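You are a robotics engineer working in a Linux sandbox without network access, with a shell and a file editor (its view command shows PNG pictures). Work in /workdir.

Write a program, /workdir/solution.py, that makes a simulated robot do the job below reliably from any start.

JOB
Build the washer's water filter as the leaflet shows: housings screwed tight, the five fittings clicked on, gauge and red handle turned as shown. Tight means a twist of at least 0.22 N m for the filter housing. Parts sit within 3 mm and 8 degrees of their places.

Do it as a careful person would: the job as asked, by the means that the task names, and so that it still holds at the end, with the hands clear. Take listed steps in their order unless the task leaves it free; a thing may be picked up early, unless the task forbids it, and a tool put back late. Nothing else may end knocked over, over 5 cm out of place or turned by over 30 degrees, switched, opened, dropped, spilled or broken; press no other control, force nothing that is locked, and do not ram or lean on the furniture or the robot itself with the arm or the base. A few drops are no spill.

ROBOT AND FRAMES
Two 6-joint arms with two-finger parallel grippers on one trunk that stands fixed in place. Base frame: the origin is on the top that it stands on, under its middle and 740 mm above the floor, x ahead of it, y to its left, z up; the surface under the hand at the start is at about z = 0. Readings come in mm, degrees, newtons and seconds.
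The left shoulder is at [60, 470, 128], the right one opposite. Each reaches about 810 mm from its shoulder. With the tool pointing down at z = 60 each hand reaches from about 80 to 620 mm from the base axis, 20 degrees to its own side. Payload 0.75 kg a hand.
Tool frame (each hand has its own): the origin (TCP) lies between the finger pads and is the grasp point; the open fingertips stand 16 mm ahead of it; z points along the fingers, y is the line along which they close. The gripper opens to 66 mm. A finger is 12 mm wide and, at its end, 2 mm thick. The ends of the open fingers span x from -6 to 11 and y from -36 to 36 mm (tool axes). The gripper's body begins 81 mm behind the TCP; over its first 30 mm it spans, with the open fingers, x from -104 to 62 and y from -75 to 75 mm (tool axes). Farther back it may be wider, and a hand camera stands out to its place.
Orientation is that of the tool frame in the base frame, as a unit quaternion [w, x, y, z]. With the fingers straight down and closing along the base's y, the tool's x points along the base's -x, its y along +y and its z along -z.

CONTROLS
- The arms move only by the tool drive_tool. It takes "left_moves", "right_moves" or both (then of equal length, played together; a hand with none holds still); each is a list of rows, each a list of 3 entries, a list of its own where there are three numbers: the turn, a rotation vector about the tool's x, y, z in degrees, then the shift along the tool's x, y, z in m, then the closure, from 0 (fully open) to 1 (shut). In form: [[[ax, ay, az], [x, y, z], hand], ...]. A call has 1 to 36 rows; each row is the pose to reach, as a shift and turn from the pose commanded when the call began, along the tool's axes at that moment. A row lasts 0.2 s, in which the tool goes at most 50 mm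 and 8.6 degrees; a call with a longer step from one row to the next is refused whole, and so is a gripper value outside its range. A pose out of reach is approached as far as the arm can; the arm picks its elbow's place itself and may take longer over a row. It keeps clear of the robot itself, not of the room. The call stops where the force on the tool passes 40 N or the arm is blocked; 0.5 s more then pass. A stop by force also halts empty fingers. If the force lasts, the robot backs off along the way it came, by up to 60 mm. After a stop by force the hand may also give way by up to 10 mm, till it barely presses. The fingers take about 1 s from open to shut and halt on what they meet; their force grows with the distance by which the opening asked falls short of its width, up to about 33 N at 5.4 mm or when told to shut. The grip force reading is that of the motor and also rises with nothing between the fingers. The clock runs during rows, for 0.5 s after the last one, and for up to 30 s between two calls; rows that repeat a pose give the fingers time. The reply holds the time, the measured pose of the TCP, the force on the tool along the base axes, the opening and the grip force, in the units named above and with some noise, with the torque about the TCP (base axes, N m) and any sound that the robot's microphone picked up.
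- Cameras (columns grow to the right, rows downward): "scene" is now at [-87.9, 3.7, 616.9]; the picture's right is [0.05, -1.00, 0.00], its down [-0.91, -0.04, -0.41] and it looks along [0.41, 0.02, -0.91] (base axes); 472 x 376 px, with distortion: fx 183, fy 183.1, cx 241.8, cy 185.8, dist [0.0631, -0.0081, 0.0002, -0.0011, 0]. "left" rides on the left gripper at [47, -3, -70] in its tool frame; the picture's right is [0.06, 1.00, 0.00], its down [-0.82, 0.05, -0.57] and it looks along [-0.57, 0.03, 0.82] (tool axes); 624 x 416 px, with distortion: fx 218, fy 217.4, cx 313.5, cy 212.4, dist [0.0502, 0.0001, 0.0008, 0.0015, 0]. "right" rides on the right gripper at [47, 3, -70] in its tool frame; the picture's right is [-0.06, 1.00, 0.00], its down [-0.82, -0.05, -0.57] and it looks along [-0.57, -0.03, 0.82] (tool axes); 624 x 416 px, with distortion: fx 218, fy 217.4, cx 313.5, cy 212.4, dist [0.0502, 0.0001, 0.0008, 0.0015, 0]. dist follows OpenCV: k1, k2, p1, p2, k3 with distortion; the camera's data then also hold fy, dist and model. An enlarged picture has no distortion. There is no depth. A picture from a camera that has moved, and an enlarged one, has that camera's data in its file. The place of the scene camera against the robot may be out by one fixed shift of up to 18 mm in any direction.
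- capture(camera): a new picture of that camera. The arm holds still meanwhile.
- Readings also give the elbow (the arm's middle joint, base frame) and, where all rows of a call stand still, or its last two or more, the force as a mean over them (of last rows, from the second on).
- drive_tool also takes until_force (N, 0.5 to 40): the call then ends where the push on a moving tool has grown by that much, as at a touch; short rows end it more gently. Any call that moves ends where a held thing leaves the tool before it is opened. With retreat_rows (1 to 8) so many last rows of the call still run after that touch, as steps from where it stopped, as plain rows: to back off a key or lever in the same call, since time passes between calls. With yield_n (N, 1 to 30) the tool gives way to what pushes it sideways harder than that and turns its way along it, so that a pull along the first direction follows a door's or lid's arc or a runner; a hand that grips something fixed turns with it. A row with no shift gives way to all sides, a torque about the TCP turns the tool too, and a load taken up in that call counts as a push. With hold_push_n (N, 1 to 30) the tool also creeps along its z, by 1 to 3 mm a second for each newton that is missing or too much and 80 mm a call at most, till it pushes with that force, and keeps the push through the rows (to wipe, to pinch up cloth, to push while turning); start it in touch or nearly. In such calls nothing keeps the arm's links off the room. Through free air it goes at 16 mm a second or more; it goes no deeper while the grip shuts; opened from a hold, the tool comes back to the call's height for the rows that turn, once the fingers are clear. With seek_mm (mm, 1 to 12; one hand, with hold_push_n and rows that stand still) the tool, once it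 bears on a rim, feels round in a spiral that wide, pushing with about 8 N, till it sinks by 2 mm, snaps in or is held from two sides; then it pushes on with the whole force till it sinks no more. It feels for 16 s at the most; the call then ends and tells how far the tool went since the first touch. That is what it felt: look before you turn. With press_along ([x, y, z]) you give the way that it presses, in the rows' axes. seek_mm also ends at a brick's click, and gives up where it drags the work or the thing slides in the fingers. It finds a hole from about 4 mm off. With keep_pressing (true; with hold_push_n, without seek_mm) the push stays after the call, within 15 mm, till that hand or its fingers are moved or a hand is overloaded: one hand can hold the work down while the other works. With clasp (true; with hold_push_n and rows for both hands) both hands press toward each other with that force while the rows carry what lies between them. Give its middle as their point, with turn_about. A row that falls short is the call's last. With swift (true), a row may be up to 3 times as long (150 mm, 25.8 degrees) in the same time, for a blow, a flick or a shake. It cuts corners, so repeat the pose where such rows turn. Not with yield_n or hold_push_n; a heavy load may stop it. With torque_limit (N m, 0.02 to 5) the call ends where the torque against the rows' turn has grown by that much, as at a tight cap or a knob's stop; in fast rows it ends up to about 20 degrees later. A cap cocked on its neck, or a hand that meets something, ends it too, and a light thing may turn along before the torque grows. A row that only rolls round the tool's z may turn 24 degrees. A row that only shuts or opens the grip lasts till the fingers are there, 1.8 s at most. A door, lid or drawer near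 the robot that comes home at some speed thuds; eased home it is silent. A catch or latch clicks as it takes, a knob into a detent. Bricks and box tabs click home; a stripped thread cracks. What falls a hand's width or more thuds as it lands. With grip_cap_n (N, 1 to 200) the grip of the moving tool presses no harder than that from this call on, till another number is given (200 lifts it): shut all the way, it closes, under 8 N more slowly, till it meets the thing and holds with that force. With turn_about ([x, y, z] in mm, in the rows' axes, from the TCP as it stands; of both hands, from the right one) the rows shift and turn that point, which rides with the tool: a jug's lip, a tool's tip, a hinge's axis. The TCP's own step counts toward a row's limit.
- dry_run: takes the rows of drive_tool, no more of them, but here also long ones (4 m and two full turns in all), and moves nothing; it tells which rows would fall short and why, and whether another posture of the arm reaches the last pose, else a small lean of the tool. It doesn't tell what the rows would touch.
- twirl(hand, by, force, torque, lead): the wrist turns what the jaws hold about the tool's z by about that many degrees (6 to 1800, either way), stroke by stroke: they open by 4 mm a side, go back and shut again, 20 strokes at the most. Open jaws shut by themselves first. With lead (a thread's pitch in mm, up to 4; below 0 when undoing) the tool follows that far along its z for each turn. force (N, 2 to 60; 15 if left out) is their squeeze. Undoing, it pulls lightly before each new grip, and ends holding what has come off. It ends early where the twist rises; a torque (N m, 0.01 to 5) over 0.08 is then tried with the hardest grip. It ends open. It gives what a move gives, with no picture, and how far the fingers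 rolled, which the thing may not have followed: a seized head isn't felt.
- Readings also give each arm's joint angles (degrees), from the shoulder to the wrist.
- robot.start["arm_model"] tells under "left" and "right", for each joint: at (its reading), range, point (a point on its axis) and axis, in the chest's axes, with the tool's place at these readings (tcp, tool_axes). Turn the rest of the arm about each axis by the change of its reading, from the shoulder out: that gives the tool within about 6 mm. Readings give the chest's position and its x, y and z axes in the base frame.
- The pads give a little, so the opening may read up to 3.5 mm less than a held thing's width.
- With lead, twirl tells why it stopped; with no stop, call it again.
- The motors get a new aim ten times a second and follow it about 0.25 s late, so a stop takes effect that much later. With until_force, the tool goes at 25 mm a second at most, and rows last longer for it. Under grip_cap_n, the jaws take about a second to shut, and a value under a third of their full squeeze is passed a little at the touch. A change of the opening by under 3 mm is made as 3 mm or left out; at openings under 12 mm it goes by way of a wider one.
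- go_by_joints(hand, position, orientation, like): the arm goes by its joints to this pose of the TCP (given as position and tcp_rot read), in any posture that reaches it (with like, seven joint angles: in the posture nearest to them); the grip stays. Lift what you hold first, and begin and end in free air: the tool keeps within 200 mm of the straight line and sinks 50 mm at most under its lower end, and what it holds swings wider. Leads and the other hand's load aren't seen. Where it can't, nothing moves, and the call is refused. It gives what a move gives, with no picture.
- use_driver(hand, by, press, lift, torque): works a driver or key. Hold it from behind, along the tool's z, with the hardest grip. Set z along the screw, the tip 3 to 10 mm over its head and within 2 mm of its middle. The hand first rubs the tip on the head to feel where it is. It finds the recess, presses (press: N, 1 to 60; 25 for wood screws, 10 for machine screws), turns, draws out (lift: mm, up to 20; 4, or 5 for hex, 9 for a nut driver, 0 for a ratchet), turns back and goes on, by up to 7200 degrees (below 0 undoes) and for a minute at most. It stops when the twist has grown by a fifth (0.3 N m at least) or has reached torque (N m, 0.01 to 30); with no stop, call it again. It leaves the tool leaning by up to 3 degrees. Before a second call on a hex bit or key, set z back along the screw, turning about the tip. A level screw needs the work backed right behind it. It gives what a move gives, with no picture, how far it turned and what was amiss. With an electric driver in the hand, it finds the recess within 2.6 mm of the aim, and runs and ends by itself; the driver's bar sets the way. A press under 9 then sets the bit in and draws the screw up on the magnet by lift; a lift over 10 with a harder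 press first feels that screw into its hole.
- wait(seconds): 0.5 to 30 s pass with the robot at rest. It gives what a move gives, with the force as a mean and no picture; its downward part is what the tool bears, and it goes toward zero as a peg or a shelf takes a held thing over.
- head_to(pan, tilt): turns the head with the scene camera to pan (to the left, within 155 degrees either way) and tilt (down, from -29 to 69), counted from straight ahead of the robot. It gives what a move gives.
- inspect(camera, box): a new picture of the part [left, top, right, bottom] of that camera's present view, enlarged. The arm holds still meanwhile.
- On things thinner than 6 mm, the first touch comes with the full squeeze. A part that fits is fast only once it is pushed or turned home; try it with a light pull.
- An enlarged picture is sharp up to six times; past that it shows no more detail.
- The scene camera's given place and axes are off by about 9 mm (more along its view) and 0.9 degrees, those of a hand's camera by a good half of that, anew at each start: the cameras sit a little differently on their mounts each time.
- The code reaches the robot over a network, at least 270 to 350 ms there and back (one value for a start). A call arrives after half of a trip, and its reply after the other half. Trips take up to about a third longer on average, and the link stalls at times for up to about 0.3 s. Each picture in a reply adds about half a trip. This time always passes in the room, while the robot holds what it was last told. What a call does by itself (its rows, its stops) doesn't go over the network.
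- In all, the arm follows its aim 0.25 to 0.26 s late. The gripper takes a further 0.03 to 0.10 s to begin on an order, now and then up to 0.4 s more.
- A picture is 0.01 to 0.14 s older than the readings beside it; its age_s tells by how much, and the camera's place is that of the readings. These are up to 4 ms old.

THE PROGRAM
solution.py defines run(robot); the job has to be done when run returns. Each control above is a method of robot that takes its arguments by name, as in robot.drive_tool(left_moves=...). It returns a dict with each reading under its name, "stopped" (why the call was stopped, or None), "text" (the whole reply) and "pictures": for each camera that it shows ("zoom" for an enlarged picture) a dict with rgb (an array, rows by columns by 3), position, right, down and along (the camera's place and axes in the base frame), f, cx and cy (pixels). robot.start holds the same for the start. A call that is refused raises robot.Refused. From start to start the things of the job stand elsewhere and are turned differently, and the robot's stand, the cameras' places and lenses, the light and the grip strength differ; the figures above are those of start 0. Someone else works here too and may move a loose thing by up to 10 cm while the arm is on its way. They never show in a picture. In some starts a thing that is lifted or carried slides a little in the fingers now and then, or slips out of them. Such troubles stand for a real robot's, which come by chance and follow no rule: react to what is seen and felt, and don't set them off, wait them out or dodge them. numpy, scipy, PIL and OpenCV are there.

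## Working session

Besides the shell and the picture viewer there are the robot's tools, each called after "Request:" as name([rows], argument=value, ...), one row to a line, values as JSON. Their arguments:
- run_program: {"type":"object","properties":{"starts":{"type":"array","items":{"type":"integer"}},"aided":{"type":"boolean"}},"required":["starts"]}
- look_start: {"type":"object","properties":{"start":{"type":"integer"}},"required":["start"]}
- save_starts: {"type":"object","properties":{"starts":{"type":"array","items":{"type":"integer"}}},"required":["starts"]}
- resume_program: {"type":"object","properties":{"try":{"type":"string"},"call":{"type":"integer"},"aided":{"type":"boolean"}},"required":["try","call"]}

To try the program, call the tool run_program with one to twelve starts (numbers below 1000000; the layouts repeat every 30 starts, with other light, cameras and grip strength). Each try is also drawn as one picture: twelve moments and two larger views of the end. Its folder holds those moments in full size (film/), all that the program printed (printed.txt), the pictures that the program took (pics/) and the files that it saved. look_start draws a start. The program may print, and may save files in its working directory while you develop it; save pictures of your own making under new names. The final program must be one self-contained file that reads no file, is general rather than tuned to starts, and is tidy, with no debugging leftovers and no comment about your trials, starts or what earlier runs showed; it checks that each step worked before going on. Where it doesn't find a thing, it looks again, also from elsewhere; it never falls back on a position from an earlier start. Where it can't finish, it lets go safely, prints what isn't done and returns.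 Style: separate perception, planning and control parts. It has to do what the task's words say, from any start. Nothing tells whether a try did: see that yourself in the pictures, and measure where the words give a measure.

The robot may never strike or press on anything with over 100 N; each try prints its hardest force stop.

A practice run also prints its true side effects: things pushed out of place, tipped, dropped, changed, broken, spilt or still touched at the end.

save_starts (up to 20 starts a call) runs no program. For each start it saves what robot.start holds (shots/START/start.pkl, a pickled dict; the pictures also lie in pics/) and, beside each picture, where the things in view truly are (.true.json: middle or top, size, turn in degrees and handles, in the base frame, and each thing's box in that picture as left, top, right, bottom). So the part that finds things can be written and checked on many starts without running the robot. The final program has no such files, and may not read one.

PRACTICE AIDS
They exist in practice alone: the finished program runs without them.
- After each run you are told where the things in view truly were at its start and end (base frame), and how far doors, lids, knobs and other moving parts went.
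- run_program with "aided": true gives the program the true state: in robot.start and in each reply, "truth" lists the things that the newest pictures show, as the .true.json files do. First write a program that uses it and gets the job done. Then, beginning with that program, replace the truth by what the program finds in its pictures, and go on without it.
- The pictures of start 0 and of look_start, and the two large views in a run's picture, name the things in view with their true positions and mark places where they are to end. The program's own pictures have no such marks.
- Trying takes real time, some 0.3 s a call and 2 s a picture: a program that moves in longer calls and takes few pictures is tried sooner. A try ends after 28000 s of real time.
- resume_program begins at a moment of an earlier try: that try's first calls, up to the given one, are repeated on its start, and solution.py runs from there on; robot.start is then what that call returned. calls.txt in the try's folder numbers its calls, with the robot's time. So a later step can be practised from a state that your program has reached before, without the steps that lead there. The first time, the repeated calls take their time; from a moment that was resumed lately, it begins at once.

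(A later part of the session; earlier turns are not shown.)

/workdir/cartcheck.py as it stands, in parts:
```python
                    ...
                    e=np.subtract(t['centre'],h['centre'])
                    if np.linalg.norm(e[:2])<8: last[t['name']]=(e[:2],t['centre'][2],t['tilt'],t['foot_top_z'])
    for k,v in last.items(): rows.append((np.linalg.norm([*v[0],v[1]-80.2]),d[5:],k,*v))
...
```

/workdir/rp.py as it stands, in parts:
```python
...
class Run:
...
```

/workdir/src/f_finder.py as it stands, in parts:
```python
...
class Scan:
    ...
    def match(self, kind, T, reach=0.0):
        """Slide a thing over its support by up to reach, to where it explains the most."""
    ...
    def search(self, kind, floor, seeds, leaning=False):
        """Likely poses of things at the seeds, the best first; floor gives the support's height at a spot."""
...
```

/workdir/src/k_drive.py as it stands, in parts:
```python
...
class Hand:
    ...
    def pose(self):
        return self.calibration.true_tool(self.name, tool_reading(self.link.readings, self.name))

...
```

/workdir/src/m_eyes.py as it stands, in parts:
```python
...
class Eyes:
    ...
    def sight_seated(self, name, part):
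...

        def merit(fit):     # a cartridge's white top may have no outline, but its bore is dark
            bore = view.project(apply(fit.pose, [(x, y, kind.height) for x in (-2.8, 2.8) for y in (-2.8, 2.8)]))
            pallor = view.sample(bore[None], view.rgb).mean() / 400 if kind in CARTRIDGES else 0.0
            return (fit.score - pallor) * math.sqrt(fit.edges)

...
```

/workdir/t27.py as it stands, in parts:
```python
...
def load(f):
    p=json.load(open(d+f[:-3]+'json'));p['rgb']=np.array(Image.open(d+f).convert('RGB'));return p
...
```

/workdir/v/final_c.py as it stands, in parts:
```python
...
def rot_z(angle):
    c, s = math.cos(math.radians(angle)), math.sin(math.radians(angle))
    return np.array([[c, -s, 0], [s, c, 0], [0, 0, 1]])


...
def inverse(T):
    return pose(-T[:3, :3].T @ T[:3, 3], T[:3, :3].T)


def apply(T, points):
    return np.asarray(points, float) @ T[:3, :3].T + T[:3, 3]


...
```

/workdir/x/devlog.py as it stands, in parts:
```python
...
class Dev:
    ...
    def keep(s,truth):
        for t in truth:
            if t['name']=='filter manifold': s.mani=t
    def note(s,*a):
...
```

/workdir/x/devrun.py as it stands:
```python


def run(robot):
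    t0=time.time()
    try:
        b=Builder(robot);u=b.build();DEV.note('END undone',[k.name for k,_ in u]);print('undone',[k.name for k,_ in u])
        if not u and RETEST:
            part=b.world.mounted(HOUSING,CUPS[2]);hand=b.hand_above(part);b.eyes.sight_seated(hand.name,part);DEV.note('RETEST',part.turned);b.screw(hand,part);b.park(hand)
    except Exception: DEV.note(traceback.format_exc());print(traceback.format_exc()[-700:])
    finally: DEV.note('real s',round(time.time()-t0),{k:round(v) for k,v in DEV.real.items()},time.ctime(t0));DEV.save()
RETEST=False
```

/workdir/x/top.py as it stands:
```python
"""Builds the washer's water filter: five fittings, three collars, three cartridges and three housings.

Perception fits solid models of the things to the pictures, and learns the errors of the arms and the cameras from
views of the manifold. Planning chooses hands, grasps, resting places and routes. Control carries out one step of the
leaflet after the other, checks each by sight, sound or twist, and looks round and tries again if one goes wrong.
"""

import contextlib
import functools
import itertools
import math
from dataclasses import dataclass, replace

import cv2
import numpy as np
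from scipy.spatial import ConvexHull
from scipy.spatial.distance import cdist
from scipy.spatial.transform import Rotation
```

```bash
cd /workdir && python3 - <<'EOF'
from rp import *
for run,n,h in (('043_start224',1362,'right'),('027_start59',3374,'left'),('027_start64',1958,'left'),('023_start35',557,'right')):
    R=Run(run);print(run)
    for k in range(n-2,n+3):
        c=R.calls[k-1];r=c[2]
        if h+'_position' in r: print(' ',k,c[0],r['time_s'],r[h+'_position'],r[h+'_joint angles'],r[h+'_wrist_force'],r[h+'_wrist_torque'],r[h+'_width'],r[h+'_gripper_force'],r.get('heard'))
EOF
python3 - <<'EOF'
import glob,re,numpy as np
T=[];J=[]
for f in sorted(glob.glob('/workdir/runs/0[234]*_start*/log.txt')):
    rows=[]
    for l in open(f):
        m=re.search(r'turned ([\d.]+) lag (\S+) off \[(.*?)\] F \[(.*?)\] Tz (\S+)',l)
        if m: rows.append((float(m[1]),float(m[2]),np.array(m[3].split(),float),np.array(m[4].split(','),float),float(m[5]),int(l.split()[0])))
    for a,b in zip(rows,rows[1:]):
        if b[4]>=0.43 and a[4]<0.43: T.append(b[0])
        if 0<b[0]-a[0]<=4 and b[5]==a[5]+1: J.append((np.linalg.norm(b[2]-a[2]),f[14:-8],b[5],b[0],a[4],b[4]))
print(len(T),np.percentile(T,[0,5,25,50,75,95,100]))
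J.sort(reverse=True);print(len(J));[print(j) for j in J[:14]]
EOF
```

```text
043_start224
  1360 drive_tool 1896.6 [331.0, -121.9, 120.2] [52.7, 19.2, 0.0, 84.7, -1.4, 77.6, 5.2] [-2.4, -3.2, 13.4] [0.23, -0.08, 0.08] 52.9 33.2 None
  1361 drive_tool 1897.6 [330.9, -122.0, 120.2] [52.7, 19.2, 0.0, 84.7, -1.4, 77.6, 7.2] [-2.4, -3.7, 11.3] [0.13, -0.15, 0.07] 52.5 32.7 None
  1362 drive_tool 1899.2 [328.7, -123.3, 119.7] [52.8, 19.2, 0.0, 84.8, -1.3, 78.1, 9.1] [-0.1, 1.3, 3.9] [-0.27, -0.1, -0.05] 51.8 28.9 None
  1363 drive_tool 1900.4 [330.3, -123.1, 119.9] [52.7, 19.2, 0.0, 84.8, -1.4, 77.8, 8.8] [0.9, 3.4, 2.0] [-0.22, 0.09, -0.02] 65.9 0.1 None
  1364 drive_tool 1902.3 [329.4, -123.4, 155.1] [52.8, 18.9, 0.0, 78.4, -1.4, 86.1, 8.7] [-1.2, -0.3, -6.4] [0.2, -0.17, 0.0] 65.9 0.0 None
027_start59
  3372 drive_tool 3166.0 [223.9, 19.2, 117.4] [70.8, 26.1, 0.0, 74.4, -1.9, 79.8, -4.8] [2.9, -1.1, 13.4] [0.04, 0.26, 0.12] 52.7 32.9 None
  3373 drive_tool 3167.0 [223.9, 19.3, 117.3] [70.8, 26.1, 0.0, 74.4, -1.9, 79.8, -6.4] [3.1, -1.8, 15.6] [-0.34, 0.17, 0.13] 52.7 32.0 None
  3374 drive_tool 3168.4 [224.4, 21.4, 116.8] [70.7, 26.1, 0.0, 74.5, -2.0, 80.2, -8.4] [-2.6, 10.3, -3.8] [-0.23, -0.01, -0.08] 51.8 29.5 None
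  3375 drive_tool 3169.6 [224.4, 21.2, 117.0] [70.7, 26.1, 0.0, 74.4, -2.0, 80.2, -8.0] [-2.9, 9.8, -2.2] [-0.07, -0.02, -0.03] 66.0 0.1 None
  3376 drive_tool 3171.4 [222.1, 21.0, 152.2] [71.0, 26.1, 0.0, 67.6, -2.0, 88.4, -8.0] [1.0, 1.8, -6.0] [-0.31, -0.09, -0.02] 66.0 0.0 None
027_start64
  1956 drive_tool 1561.2 [178.6, 77.7, 120.1] [71.9, 12.2, 0.0, 95.1, 2.6, 72.3, 4.0] [3.1, -11.1, 15.2] [0.16, 0.58, 0.23] 52.3 32.6 None
  1957 drive_tool 1562.2 [178.6, 77.7, 120.1] [72.0, 12.2, 0.0, 95.1, 2.6, 72.3, 3.5] [0.4, -3.8, 6.6] [-0.61, 0.45, 0.31] 52.3 32.3 None
  1958 drive_tool 1563.4 [178.6, 78.2, 120.0] [72.0, 12.2, 0.0, 95.1, 2.5, 72.4, 2.6] [-0.3, 3.5, 0.6] [-0.25, 0.26, -0.16] 52.3 32.7 None
  1959 drive_tool 1564.6 [178.9, 78.4, 120.1] [72.0, 12.2, 0.0, 95.1, 2.4, 72.5, 3.0] [-1.0, 2.3, -1.0] [-0.11, 0.06, 0.02] 66.0 0.0 None
  1960 drive_tool 1566.5 [180.1, 78.8, 159.1] [71.7, 11.3, 0.0, 88.7, 2.4, 81.1, 3.3] [-0.2, 0.2, -5.8] [-0.22, -0.08, -0.01] 66.0 0.0 None
023_start35
  555 drive_tool 427.5 [184.4, -235.8, 23.8] [69.5, -7.7, 0.0, 143.8, -17.9, 34.7, -92.5] [1.4, 1.4, 6.9] [-0.29, 0.11, -0.12] 64.0 0.0 None
  556 drive_tool 428.9 [184.3, -235.4, 20.8] [69.7, -7.1, 0.0, 144.0, -18.5, 34.0, -91.7] [-5.0, -5.3, 23.0] [-1.12, 0.23, -0.26] 64.8 2.1 None
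  557 drive_tool 430.1 [184.2, -238.2, 20.7] [69.6, -7.3, 0.0, 144.2, -18.5, 34.3, -92.2] [-1.0, 0.2, 2.3] [-0.26, -0.02, 0.0] 59.6 0.1 None
  558 drive_tool 431.4 [184.3, -237.2, 21.0] [69.7, -7.3, 0.0, 144.2, -18.7, 34.2, -91.8] [-0.6, -0.4, 0.3] [0.3, -0.04, 0.1] 65.5 0.1 None
  559 drive_tool 433.2 [182.9, -242.3, 62.9] [69.7, -14.2, 0.0, 140.2, -14.5, 46.3, -97.0] [0.1, -0.5, -8.4] [0.29, -0.14, 0.07] 65.9 0.1 None
387 [1082. 1085. 1088. 1093. 1103. 1112. 1159.]
5436
(np.float64(2.5005799327356044), '037_start92', 1419, 1088.0, 0.14, 0.14)
(np.float64(2.369261488312339), '036_start102', 1830, 1082.0, 0.1, 0.22)
(np.float64(2.2867006800191407), '043_start120', 1199, 1120.0, 0.08, 0.04)
(np.float64(2.072896524190245), '041_start224', 1209, 1096.0, 0.09, 0.09)
(np.float64(1.838722382525432), '037_start92', 1423, 1096.0, 0.1, 0.03)
(np.float64(1.6975570682601515), '036_start102', 1837, 1095.0, 0.18, 0.07)
(np.float64(1.6669133150827014), '024_start49', 1243, 1107.0, 0.09, 0.05)
(np.float64(1.6100310556011024), '036_start85', 1190, 1098.0, 0.09, 0.22)
(np.float64(1.4582866659199758), '037_start92', 1427, 1104.0, 0.08, 0.14)
(np.float64(1.404457190518814), '033_start71', 1731, 1116.0, 0.09, 0.08)
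(np.float64(1.3815209010362455), '021_start14', 1161, 1082.0, 0.15, 0.11)
(np.float64(1.3704743704279916), '021_start17', 1062, 1128.0, 0.05, 0.0)
(np.float64(1.3639281506003162), '033_start71', 1733, 1120.0, 0.07, 0.16)
(np.float64(1.289147004805891), '037_start92', 1416, 1082.0, 0.07, 0.06)
```

```bash
cd /workdir && for r in 037_start92:1408:1440 036_start102:1822:1850 043_start120:1180:1210 041_start224:1198:1222; do IFS=: read a b c <<< "$r"; echo "--- $a"; awk -v b=$b -v c=$c '$1>=b && $1<=c' runs/$a/log.txt | grep -E "turned|!!" | sed -E 's/ +/ /g' | cut -c1-110; done
```

```text
--- 037_start92
1409 turned 1010.0 lag 0.5 off [-0.97 0.5 -2.35] F [2.4, 2.9, 12.3] Tz 0.01 w 52.5 33.0
1410 turned 1070.0 lag -0.0 off [-0.57 0.2 -2.34] F [3.0, 3.3, 13.7] Tz 0.02 w 52.5 33.0
1411 turned 1072.0 lag 0.1 off [-0.57 0.19 -2.44] F [4.2, 6.5, 18.4] Tz 0.04 w 52.5 32.8
1412 turned 1074.0 lag -0.0 off [-0.56 0.2 -2.42] F [4.4, 5.9, 17.6] Tz 0.06 w 52.5 32.0
1413 turned 1076.0 lag 0.2 off [-0.56 0.2 -2.41] F [4.1, 5.7, 15.8] Tz -0.01 w 52.5 32.4
1414 turned 1078.0 lag -0.0 off [-0.56 0.18 -2.41] F [4.5, 5.6, 15.8] Tz 0.05 w 52.5 32.8
1415 turned 1080.0 lag 0.4 off [-0.66 0.21 -2.36] F [2.7, 5.9, 9.5] Tz 0.07 w 52.5 32.8
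1416 turned 1082.0 lag 0.2 off [-1.39 -0.8 -2.69] F [3.4, 4.6, 14.9] Tz 0.06 w 52.7 32.9
1417 turned 1084.0 lag 0.3 off [-1.48 -0.79 -2.67] F [1.0, 2.5, 11.5] Tz 0.05 w 52.7 33.4
1418 turned 1086.0 lag 0.2 off [-1.49 -0.69 -2.67] F [0.3, 2.0, 10.5] Tz 0.14 w 52.7 33.2
1419 turned 1088.0 lag 0.2 off [-3.33 -2.36 -2.95] F [-5.7, -5.6, 10.3] Tz 0.14 w 52.1 31.1
1420 turned 1090.0 lag 0.1 off [-3.43 -2.25 -3.03] F [-3.4, -3.3, 13.8] Tz 0.06 w 52.1 31.2
1421 turned 1092.0 lag 0.3 off [-3.52 -2.16 -3.04] F [-3.9, -3.0, 14.2] Tz 0.11 w 52.1 31.5
1422 turned 1094.0 lag 0.4 off [-3.72 -2.05 -3.03] F [-1.1, 1.0, 17.3] Tz 0.1 w 52.1 30.9
1423 turned 1096.0 lag 0.1 off [-4.66 -3.62 -3.21] F [-9.7, -10.5, 12.4] Tz 0.03 w 50.4 33.2
1424 turned 1098.0 lag 0.0 off [-5.06 -3.45 -3.34] F [-10.6, -10.2, 10.3] Tz 0.09 w 50.4 32.9
1425 turned 1100.0 lag 0.6 off [-5.47 -3.34 -3.42] F [-8.3, -5.2, 15.7] Tz 0.05 w 50.4 33.0
1426 turned 1102.0 lag 0.6 off [-5.65 -3.02 -3.39] F [-9.2, -7.8, 12.0] Tz 0.08 w 50.4 32.8
1427 turned 1104.0 lag 0.6 off [-6.96 -2.99 -4.03] F [-6.9, -4.5, 15.6] Tz 0.14 w 50.2 32.5
1428 turned 1106.0 lag 0.4 off [-7.15 -2.57 -4.1 ] F [-9.6, -9.6, 10.0] Tz 0.15 w 50.2 32.3
1429 turned 1108.0 lag 0.7 off [-7.45 -2.09 -4.11] F [-11.5, -9.5, 11.8] Tz 0.26 w 50.2 32.5
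1430 turned 1109.0 lag 1.0 off [-7.44 -1.98 -4.1 ] F [-7.4, -5.6, 14.9] Tz 0.31 w 50.2 32.3
1431 turned 1110.0 lag 1.6 off [-7.44 -1.86 -4.08] F [-6.1, -4.1, 17.9] Tz 0.36 w 50.2 32.2
1432 turned 1111.0 lag 1.4 off [-7.55 -1.69 -4.2 ] F [-6.5, -7.4, 14.6] Tz 0.39 w 50.2 32.0
1433 turned 1112.0 lag 2.2 off [-7.55 -1.69 -4.2 ] F [-8.9, -6.8, 14.0] Tz 0.52 w 50.2 32.0
--- 036_start102
1823 turned 1010.0 lag 0.3 off [-0.66 -0.82 -1.44] F [2.0, 1.2, 19.2] Tz 0.06 w 52.7 28.0
1824 turned 1070.0 lag 0.2 off [-2.42 -1.25 -1.81] F [-0.5, -2.1, 19.2] Tz 0.08 w 52.7 28.2
1825 turned 1072.0 lag 0.1 off [-2.52 -1.24 -1.9 ] F [1.0, 0.4, 22.1] Tz 0.12 w 52.7 28.0
1826 turned 1074.0 lag 0.5 off [-2.52 -1.25 -1.88] F [-3.4, 0.1, 19.8] Tz 0.12 w 52.7 28.0
1827 turned 1076.0 lag 0.4 off [-2.64 -1.25 -1.89] F [-5.3, -3.3, 16.8] Tz 0.13 w 52.7 28.0
1828 turned 1078.0 lag 0.6 off [-2.64 -1.24 -1.88] F [-4.8, -2.1, 16.9] Tz 0.07 w 52.7 27.7
1829 turned 1080.0 lag 0.3 off [-2.73 -1.15 -1.86] F [-1.6, 0.0, 18.8] Tz 0.1 w 52.7 28.0
1830 turned 1082.0 lag 1.0 off [-3.75 -3.28 -1.67] F [-5.5, -3.3, 19.0] Tz 0.22 w 52.0 26.0
1831 turned 1083.0 lag 0.1 off [-4.44 -3.08 -1.97] F [-7.7, -10.5, 12.7] Tz 0.07 w 51.8 25.7
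1832 turned 1085.0 lag -0.1 off [-4.53 -2.98 -1.97] F [-8.2, -10.3, 14.2] Tz 0.12 w 51.8 25.3
1833 turned 1087.0 lag 0.4 off [-4.75 -2.79 -2. ] F [-6.4, -6.0, 14.8] Tz 0.15 w 51.8 25.3
1834 turned 1089.0 lag 0.1 off [-4.83 -2.68 -1.98] F [-8.2, -9.8, 13.9] Tz 0.11 w 51.8 25.4
1835 turned 1091.0 lag 0.2 off [-5.15 -2.49 -2.1 ] F [-5.6, -6.1, 13.3] Tz 0.09 w 52.0 25.5
1836 turned 1093.0 lag 0.4 off [-5.25 -2.3 -2.2 ] F [-8.6, -7.1, 13.0] Tz 0.18 w 51.8 25.7
1837 turned 1095.0 lag 0.7 off [-6.67 -3.23 -2.22] F [-2.0, -3.1, -1.6] Tz 0.07 w 51.1 23.0
1838 turned 1097.0 lag 0.6 off [-6.87 -2.93 -2.23] F [-2.9, -4.5, -0.8] Tz 0.09 w 51.1 22.8
1839 turned 1099.0 lag 1.0 off [-7.09 -2.73 -2.25] F [-0.6, 0.2, 3.6] Tz 0.12 w 51.1 22.6
1840 turned 1101.0 lag 0.7 off [-7.19 -2.63 -2.36] F [-0.8, 0.5, 4.3] Tz 0.17 w 51.1 22.8
1841 turned 1103.0 lag 1.3 off [-7.3 -2.44 -2.36] F [-2.0, 2.1, 5.1] Tz 0.21 w 51.1 22.7
1842 turned 1104.0 lag 1.5 off [-7.42 -2.34 -2.39] F [-1.8, 1.6, 1.3] Tz 0.23 w 51.1 22.7
1843 turned 1105.0 lag 1.7 off [-7.49 -2.23 -2.36] F [-1.3, 0.8, 1.2] Tz 0.28 w 51.1 22.7
1844 turned 1106.0 lag 2.0 off [-7.49 -2.13 -2.37] F [-1.3, 0.8, 2.3] Tz 0.37 w 51.1 22.3
1845 turned 1107.0 lag 2.4 off [-7.59 -2.13 -2.37] F [-1.1, 0.5, 2.7] Tz 0.47 w 50.9 23.1
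--- 043_start120
1180 turned 1082.0 lag -0.1 off [ 0.33 -0.37 -0.38] F [1.2, -3.1, 9.6] Tz 0.04 w 52.2 32.8
1181 turned 1084.0 lag 0.0 off [ 0.33 -0.37 -0.38] F [2.0, -4.0, 13.4] Tz 0.07 w 52.2 33.0
1182 turned 1086.0 lag -0.1 off [ 0.23 -0.37 -0.38] F [2.4, -4.0, 12.8] Tz 0.04 w 52.2 32.3
1183 turned 1088.0 lag 0.1 off [ 0.23 -0.37 -0.38] F [2.2, -4.5, 12.8] Tz 0.06 w 52.2 32.4
1184 turned 1090.0 lag 0.0 off [ 0.23 -0.47 -0.47] F [1.0, -3.5, 11.4] Tz 0.03 w 52.2 32.7
1185 turned 1092.0 lag 0.4 off [ 0.33 -0.17 -0.68] F [-0.2, -3.3, 11.5] Tz 0.04 w 53.0 32.7
1186 turned 1094.0 lag -0.0 off [ 0.23 -0.16 -0.68] F [1.6, -4.9, 13.3] Tz 0.06 w 52.8 32.6
1187 turned 1096.0 lag 0.0 off [ 0.23 -0.16 -0.68] F [1.4, -5.1, 13.8] Tz 0.08 w 52.8 32.8
1188 turned 1098.0 lag -0.0 off [ 0.23 -0.16 -0.68] F [1.1, -4.4, 13.7] Tz 0.05 w 52.8 33.1
1189 turned 1100.0 lag -0.0 off [ 0.04 0.33 -0.98] F [-1.9, -0.5, 9.0] Tz 0.04 w 52.2 32.4
1190 turned 1102.0 lag 0.1 off [ 0.04 0.33 -0.98] F [0.5, -3.2, 10.9] Tz 0.04 w 52.2 32.6
1191 turned 1104.0 lag 0.1 off [ 0.04 0.34 -0.98] F [1.5, -3.1, 9.9] Tz 0.07 w 52.2 32.2
1192 turned 1106.0 lag 0.1 off [ 0.04 0.34 -0.98] F [1.0, -3.8, 11.0] Tz 0.1 w 52.2 32.6
1193 turned 1108.0 lag -0.3 off [ 0.04 0.34 -1.08] F [0.6, -2.8, 10.2] Tz 0.07 w 52.2 33.0
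1194 turned 1110.0 lag -0.1 off [ 0.04 0.34 -1.08] F [-1.3, -0.2, 9.7] Tz 0.03 w 52.2 32.4
1195 turned 1112.0 lag 0.0 off [ 0.04 0.34 -1.08] F [1.1, -3.2, 10.6] Tz 0.1 w 52.2 32.8
1196 turned 1114.0 lag -0.0 off [ 0.14 0.44 -1.18] F [-1.6, 0.3, 10.0] Tz 0.06 w 52.8 33.2
1197 turned 1116.0 lag -0.2 off [ 0.14 0.44 -1.19] F [-0.7, -0.8, 9.1] Tz 0.06 w 52.8 32.8
1198 turned 1118.0 lag -0.1 off [ 0.04 0.64 -1.29] F [-3.9, 4.7, 8.1] Tz 0.08 w 52.6 33.1
1199 turned 1120.0 lag -0.3 off [ 1.07 2.64 -1.7 ] F [0.9, -3.4, 16.1] Tz 0.04 w 52.5 33.3
1200 turned 1124.0 lag -0.1 off [ 1.27 2.64 -1.7 ] F [0.1, -1.2, 13.1] Tz 0.07 w 52.5 32.7
1201 turned 1128.0 lag 0.1 off [ 1.47 2.53 -1.7 ] F [-1.7, 3.0, 10.0] Tz 0.15 w 52.5 32.7
1202 turned 1132.0 lag 1.0 off [ 1.57 2.53 -1.7 ] F [-1.8, 3.9, 11.2] Tz 0.43 w 52.5 32.6
--- 041_start224
1198 turned 1074.0 lag -0.3 off [-1.75 -2.54 -2.2 ] F [-4.8, -9.9, 11.8] Tz 0.1 w 52.5 33.0
1199 turned 1076.0 lag -0.1 off [-1.75 -2.54 -2.28] F [5.1, 5.8, 21.3] Tz 0.08 w 52.5 33.1
1200 turned 1078.0 lag -0.2 off [-1.85 -2.43 -2.17] F [-5.1, -9.0, 11.0] Tz 0.06 w 52.5 32.9
1201 turned 1080.0 lag 0.1 off [-1.86 -2.44 -2.16] F [-10.9, -16.5, 6.2] Tz 0.08 w 52.5 33.1
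1202 turned 1082.0 lag -0.2 off [-1.95 -2.43 -2.26] F [-0.1, 0.7, 15.5] Tz 0.04 w 52.5 32.9
1203 turned 1084.0 lag 0.1 off [-1.95 -2.43 -2.26] F [-8.6, -14.6, 8.9] Tz 0.11 w 52.5 32.4
1204 turned 1086.0 lag -0.0 off [-2.06 -2.43 -2.36] F [5.3, 8.0, 20.2] Tz 0.03 w 52.5 32.7
1205 turned 1088.0 lag 0.2 off [-2.05 -2.33 -2.34] F [-3.2, -4.9, 13.0] Tz 0.07 w 52.5 32.9
1206 turned 1090.0 lag -0.0 off [-2.05 -2.33 -2.35] F [-3.4, -4.7, 12.2] Tz 0.1 w 52.5 32.3
1207 turned 1092.0 lag 0.1 off [-2.15 -2.33 -2.34] F [-4.6, -6.8, 10.6] Tz 0.06 w 52.5 32.7
1208 turned 1094.0 lag 0.2 off [-2.15 -2.23 -2.45] F [-3.8, -4.1, 11.9] Tz 0.09 w 52.5 32.4
1209 turned 1096.0 lag -0.1 off [-3.78 -3.51 -2.49] F [-6.9, -8.7, 10.4] Tz 0.09 w 51.8 29.3
1210 turned 1098.0 lag 0.1 off [-3.98 -3.31 -2.48] F [-5.4, -7.5, 13.9] Tz 0.07 w 51.8 29.7
1211 turned 1100.0 lag 0.0 off [-4.07 -3.21 -2.57] F [-1.7, -1.2, 16.4] Tz 0.04 w 51.8 29.8
1212 turned 1102.0 lag 0.1 off [-4.27 -3.01 -2.57] F [1.0, 3.9, 18.7] Tz 0.02 w 51.8 29.4
1213 turned 1104.0 lag 0.1 off [-4.37 -2.81 -2.47] F [-4.1, -4.3, 13.9] Tz 0.07 w 51.8 29.0
1214 turned 1106.0 lag -0.2 off [-4.57 -2.61 -2.56] F [2.5, 5.2, 20.9] Tz 0.01 w 51.8 29.6
1215 turned 1108.0 lag 0.1 off [-4.67 -2.41 -2.56] F [2.4, 3.7, 17.8] Tz 0.12 w 51.8 29.6
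1216 turned 1110.0 lag 0.4 off [-4.77 -2.31 -2.65] F [3.1, 6.8, 19.5] Tz 0.18 w 51.8 30.1
1217 turned 1112.0 lag 0.8 off [-4.87 -2.01 -2.56] F [-10.9, -15.9, 7.2] Tz 0.35 w 51.8 29.7
1218 turned 1113.0 lag 1.0 off [-4.86 -1.91 -2.54] F [-11.5, -16.2, 6.1] Tz 0.43 w 51.8 29.9
```

```bash
cd /workdir && cat > t29.py <<'EOF'
# t29.py: jolts at the thread's end against the state of the cartridge and the collar under the housing
from rp import *
import glob
rows=[]
for f in sorted(glob.glob('/workdir/runs/0[234]*_start*/log.txt')):
    try: calls,snaps=pickle.load(open(f[:-3]+'pkl','rb'))
    except Exception: continue
    txt=open(f).read();slips=txt.count('held thing left')
    for blk in re.split(r'\n(?= *\d+ == )',txt):
        m=re.match(r' *(\d+) == housing \((\S+), (\S+)\)',blk)
        if not m: continue
        at=np.array([float(m[2]),float(m[3])]);n0=int(m[1]);st=[]
        for l in blk.split('\n'):
            q=re.search(r'turned ([\d.]+) lag (\S+) off \[(.*?)\] F \[(.*?)\] Tz (\S+) w (\S+)',l)
            if q: st.append((float(q[1]),float(q[2]),np.array(q[3].split(),float),np.array(q[4].split(','),float),float(q[5]),int(l.split()[0]),float(q[6])))
        if not st: continue
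        pairs=[(a,b) for a,b in zip(st,st[1:]) if b[5]==a[5]+1]
        j=max([np.linalg.norm(b[2]-a[2]) for a,b in pairs if 0<b[0]-a[0]<=4]+[0]);dw=max([abs(b[6]-a[6]) for a,b in pairs if b[0]-a[0]>4]+[0]);dws=max([abs(b[6]-a[6]) for a,b in pairs if b[0]-a[0]<=4]+[0])
        if 'passed its limit' in blk: j=9
        car=col=None;mani=None
        for k in range(st[0][5],max(n0-600,0),-1):
            tr=calls[k-1][2].get('truth') or []
            mm=[t for t in tr if t['name']=='filter manifold']
            if not mm: continue
            M=inverse(pose((*mm[0]['centre'][:2],0),rot_z(mm[0]['yaw'])))
            for t in tr:
                d=apply(M,t['centre'])[:2]-at
                if np.linalg.norm(d)<8 and 'cartridge' in t['name'] and car is None and t['centre'][2]<90: car=(np.linalg.norm(d).round(1),t['centre'][2],t['tilt'],t['foot_top_z'])
                if np.linalg.norm(d)<8 and 'collar' in t['name'] and col is None: col=(np.linalg.norm(d).round(1),t['centre'][2],t['tilt'],t['foot_top_z'])
            if car and col: break
        end=[s for s in st if 1060<s[0]<=1080]
        rows.append((round(j,2),f[14:-8],at[0],st[-1][0],slips,round(dw,1),round(dws,1),car,col,np.mean([s[2] for s in end],0).round(1) if end else None,np.mean([s[3][2] for s in end]).round(1) if end else None))
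rows.sort(key=lambda r:-r[0]);pickle.dump(rows,open('v/jolts.pkl','wb'))
for r in rows[:26]: print(*[str(x).replace('np.float64','') for x in r])
print(len(rows))
for name,g in (('jolt',[r for r in rows if r[0]>0.8]),('calm',[r for r in rows if r[0]<=0.8])):
    g=[r for r in g if r[7] and r[8] and r[9] is not None]
    print(name,len(g),'turned',np.median([r[3] for r in g]),'slip runs',np.mean([r[4]>0 for r in g]).round(2),'dw long',np.mean([r[5] for r in g]).round(2),'car',np.mean([r[7][:3] for r in g],0),'col',np.mean([r[8][:2] for r in g],0),'off',np.mean([np.linalg.norm(r[9][:2]) for r in g]).round(2),np.mean([r[9][2] for r in g]).round(2),'Fz',np.mean([r[10] for r in g]).round(1))
EOF
python3 t29.py
```

```text
9 027_start59 88.0 1112.0 4 0.0 0.3 ((2.5), 86.0, 4, [38.0, 133.0]) ((1.5), 39.0, 0, [34.0, 43.0]) [ 0.2  0.3 -1.1] 15.1
9 027_start64 -88.0 1097.0 0 0.3 0.0 ((2.3), 80.0, 0, [34.0, 126.0]) ((0.9), 39.0, 0, [34.0, 43.0]) [ 2.4 -1.7 -1.8] 9.2
9 043_start224 88.0 1117.0 0 0.0 0.4 ((1.5), 80.0, 0, [34.0, 126.0]) ((0.6), 39.0, 0, [34.0, 43.0]) [-2.7 -1.2 -1.4] 13.3
2.5 037_start92 88.0 1112.0 0 0.0 1.7 ((1.5), 80.0, 0, [34.0, 126.0]) ((1.2), 39.0, 0, [34.0, 43.0]) [-0.6  0.2 -2.4] 15.1
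2.37 036_start102 88.0 1107.0 0 0.0 0.7 ((0.3), 80.0, 0, [34.0, 126.0]) ((1.3), 39.0, 0, [34.0, 43.0]) [-2.6 -1.2 -1.9] 18.9
2.29 043_start120 -88.0 1132.0 0 0.0 0.8 ((1.1), 80.0, 0, [34.0, 126.0]) ((0.5), 39.0, 0, [34.0, 43.0]) [ 0.4 -0.2 -0.3] 12.6
2.07 041_start224 0.0 1113.0 0 0.0 0.7 ((0.4), 80.0, 0, [34.0, 126.0]) ((0.6), 39.0, 0, [34.0, 43.0]) [-1.8 -2.5 -2.2] 11.7
1.67 024_start49 88.0 1116.0 0 0.2 0.7 ((0.0), 80.0, 0, [34.0, 126.0]) ((1.4), 39.0, 0, [34.0, 43.0]) [-4.  -2.2 -1.5] 17.4
1.61 036_start85 -88.0 1101.0 0 0.4 0.3 ((0.0), 80.0, 1, [34.0, 126.0]) ((1.0), 39.0, 0, [34.0, 43.0]) [ 2.6 -1.  -0.5] 12.4
1.4 033_start71 0.0 1138.0 0 0.2 0.8 ((0.1), 81.0, 0, [35.0, 127.0]) ((1.0), 39.0, 0, [34.0, 43.0]) [-1.3 -2.3 -2.4] 10.5
1.38 021_start14 88.0 1088.0 0 0.0 0.4 ((0.6), 80.0, 0, [34.0, 126.0]) ((0.9), 39.0, 0, [34.0, 43.0]) [-1.1  1.3 -0.6] 11.2
1.37 021_start17 0.0 1159.0 0 0.0 0.8 ((1.8), 81.0, 2, [34.0, 127.0]) ((1.1), 39.0, 0, [34.0, 43.0]) [-1.1 -0.1 -0.8] 14.5
0.83 034_start77 88.0 1110.0 0 0.0 0.5 ((0.7), 80.0, 0, [34.0, 126.0]) ((1.6), 39.0, 0, [34.0, 43.0]) [-4.3 -1.9 -2.5] 12.8
0.77 043_start119 0.0 1112.0 0 0.0 0.0 ((1.1), 81.0, 2, [34.0, 127.0]) ((1.1), 39.0, 0, [34.0, 43.0]) [-0.6 -0.3 -1.4] 16.4
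0.76 033_start66 0.0 1147.0 0 0.0 0.4 ((1.5), 80.0, 0, [34.0, 126.0]) ((0.2), 39.0, 0, [34.0, 43.0]) [-2.5 -3.8 -1.9] 14.7
0.75 036_start99 0.0 1084.0 0 0.2 0.0 ((1.4), 80.0, 0, [34.0, 126.0]) ((0.0), 39.0, 0, [34.0, 43.0]) [-2.2 -2.3 -0.8] 17.0
0.71 024_start47 -88.0 1085.0 0 0.0 0.6 ((1.4), 80.0, 0, [34.0, 126.0]) ((1.1), 39.0, 0, [34.0, 43.0]) [ 1.3 -1.4 -1.5] 12.3
0.69 027_start57 0.0 1101.0 0 0.2 0.4 ((1.0), 80.0, 0, [34.0, 126.0]) ((1.0), 39.0, 0, [34.0, 43.0]) [ 1.1 -1.5 -0.2] 14.8
0.64 033_start72 88.0 1121.0 0 0.0 0.6 ((1.6), 80.0, 1, [34.0, 127.0]) ((1.6), 39.0, 0, [34.0, 43.0]) [-3.2 -2.8 -1.2] 15.9
0.61 023_start40 -88.0 1090.0 0 0.0 0.9 ((1.5), 81.0, 3, [34.0, 128.0]) ((1.5), 39.0, 0, [34.0, 43.0]) [ 0.1  0.6 -0.5] 17.0
0.61 024_start62 0.0 1087.0 0 0.3 0.0 ((0.5), 80.0, 0, [34.0, 126.0]) ((1.3), 39.0, 0, [34.0, 43.0]) [-2.4 -3.4 -0.8] 13.3
0.61 034_start75 0.0 1102.0 0 0.0 0.2 ((1.4), 80.0, 1, [34.0, 127.0]) ((1.0), 39.0, 0, [34.0, 43.0]) [ 3.  -2.5 -1.1] 8.8
0.59 024_start39 88.0 1100.0 0 0.0 0.7 ((1.0), 80.0, 0, [34.0, 126.0]) ((0.9), 39.0, 0, [34.0, 43.0]) [-0.   0.5 -0.8] 15.0
0.59 041_start105 -88.0 1119.0 0 0.4 0.0 ((1.1), 80.0, 0, [34.0, 126.0]) ((1.5), 39.0, 0, [34.0, 43.0]) [-1.1  1.1 -0.8] 16.8
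0.58 020_start11 -88.0 1104.0 0 0.0 0.0 ((0.2), 80.0, 0, [34.0, 126.0]) ((0.2), 39.0, 0, [34.0, 43.0]) [-0.4  2.4 -2.5] 10.1
0.57 036_start213 0.0 1110.0 0 0.0 0.0 ((0.5), 80.0, 0, [34.0, 126.0]) ((1.1), 39.0, 0, [34.0, 43.0]) [ 0.7 -0.9 -1.6] 11.2
385
jolt 13 turned 1112.0 slip runs 0.08 dw long 0.08 car [ 0.98 80.62  0.54] col [ 1.05 39.  ] off 2.37 -1.49 Fz 13.4
calm 368 turned 1092.0 slip runs 0.19 dw long 0.09 car [ 1.04 80.24  2.69] col [ 0.83 39.  ] off 1.95 -1.36 Fz 13.6
```

```bash
cd /workdir && ls && cat build.sh && wc -l src/*.py && ls v
```

```text
__pycache__
armdata.pkl
armdata.py
armlook.py
ba.py
build.sh
caltest.py
cartcheck.py
chk035.py
cz.py
dev.py
e1.py
ed.py
endcheck.py
expo.py
finalcheck.py
fitfinger.py
fitmani.py
fitmani2.py
fitmani3.py
fitparts.py
lg
lint.py
mem.py
mem2.py
mk.sh
mont.py
pics
rp.py
runs
seated.pkl
sheet.py
shots
solution.py
src
src_b020
src_b021
src_b025
src_b027
src_b033
src_b034
src_b036
src_b037
src_b038
src_old
st.py
start0
stiff.py
strip.py
t1.py
t10.py
t11.py
t12.py
t13.py
t14.py
t15.py
t16.py
t17.py
t18.py
t19.py
t2.py
t20.py
t21.py
t22.py
t23.py
t24.py
t25.py
t26.py
t27.py
t28.py
t29.py
t3.py
t4.py
t5.py
t6.py
t7.py
t8.py
t9.py
tight.py
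tv.py
v
x
#!/bin/bash
# ./build.sh [final | extra-file]
cd /workdir
F=$(for n in a_geometry b_solids c_models e_kinematics d_edges e_sightings f_finder m_eyes g_world h_planner k_drive p_job; do echo src/$n.py; done)
if [ "$1" = final ]; then (cat x/top.py; for f in $F; do printf '\n\n'; grep -v '#D$' $f; done) > solution.py
else (cat x/top.py x/devlog.py; for f in $F; do printf '\n\n'; cat $f; done; cat ${1:-x/devrun.py}) > solution.py; fi
python3 -m py_compile solution.py && wc -l solution.py
    82 src/a_geometry.py
   116 src/b_solids.py
   149 src/c_models.py
   206 src/d_edges.py
    75 src/e_kinematics.py
    96 src/e_sightings.py
   236 src/f_finder.py
   166 src/g_world.py
   261 src/h_planner.py
   214 src/k_drive.py
   234 src/m_eyes.py
   554 src/p_job.py
  2389 total
a.png
b.png
c.png
c025.png
c1.pkl
c2.pkl
cart_ends.png
d.png
dev_036.py
e.png
final_a.py
final_b.py
final_c.py
g86.png
jolts.pkl
r.png
r1.txt
r2.txt
s220a.png
s220b.png
s23.png
s25.png
s29.png
```

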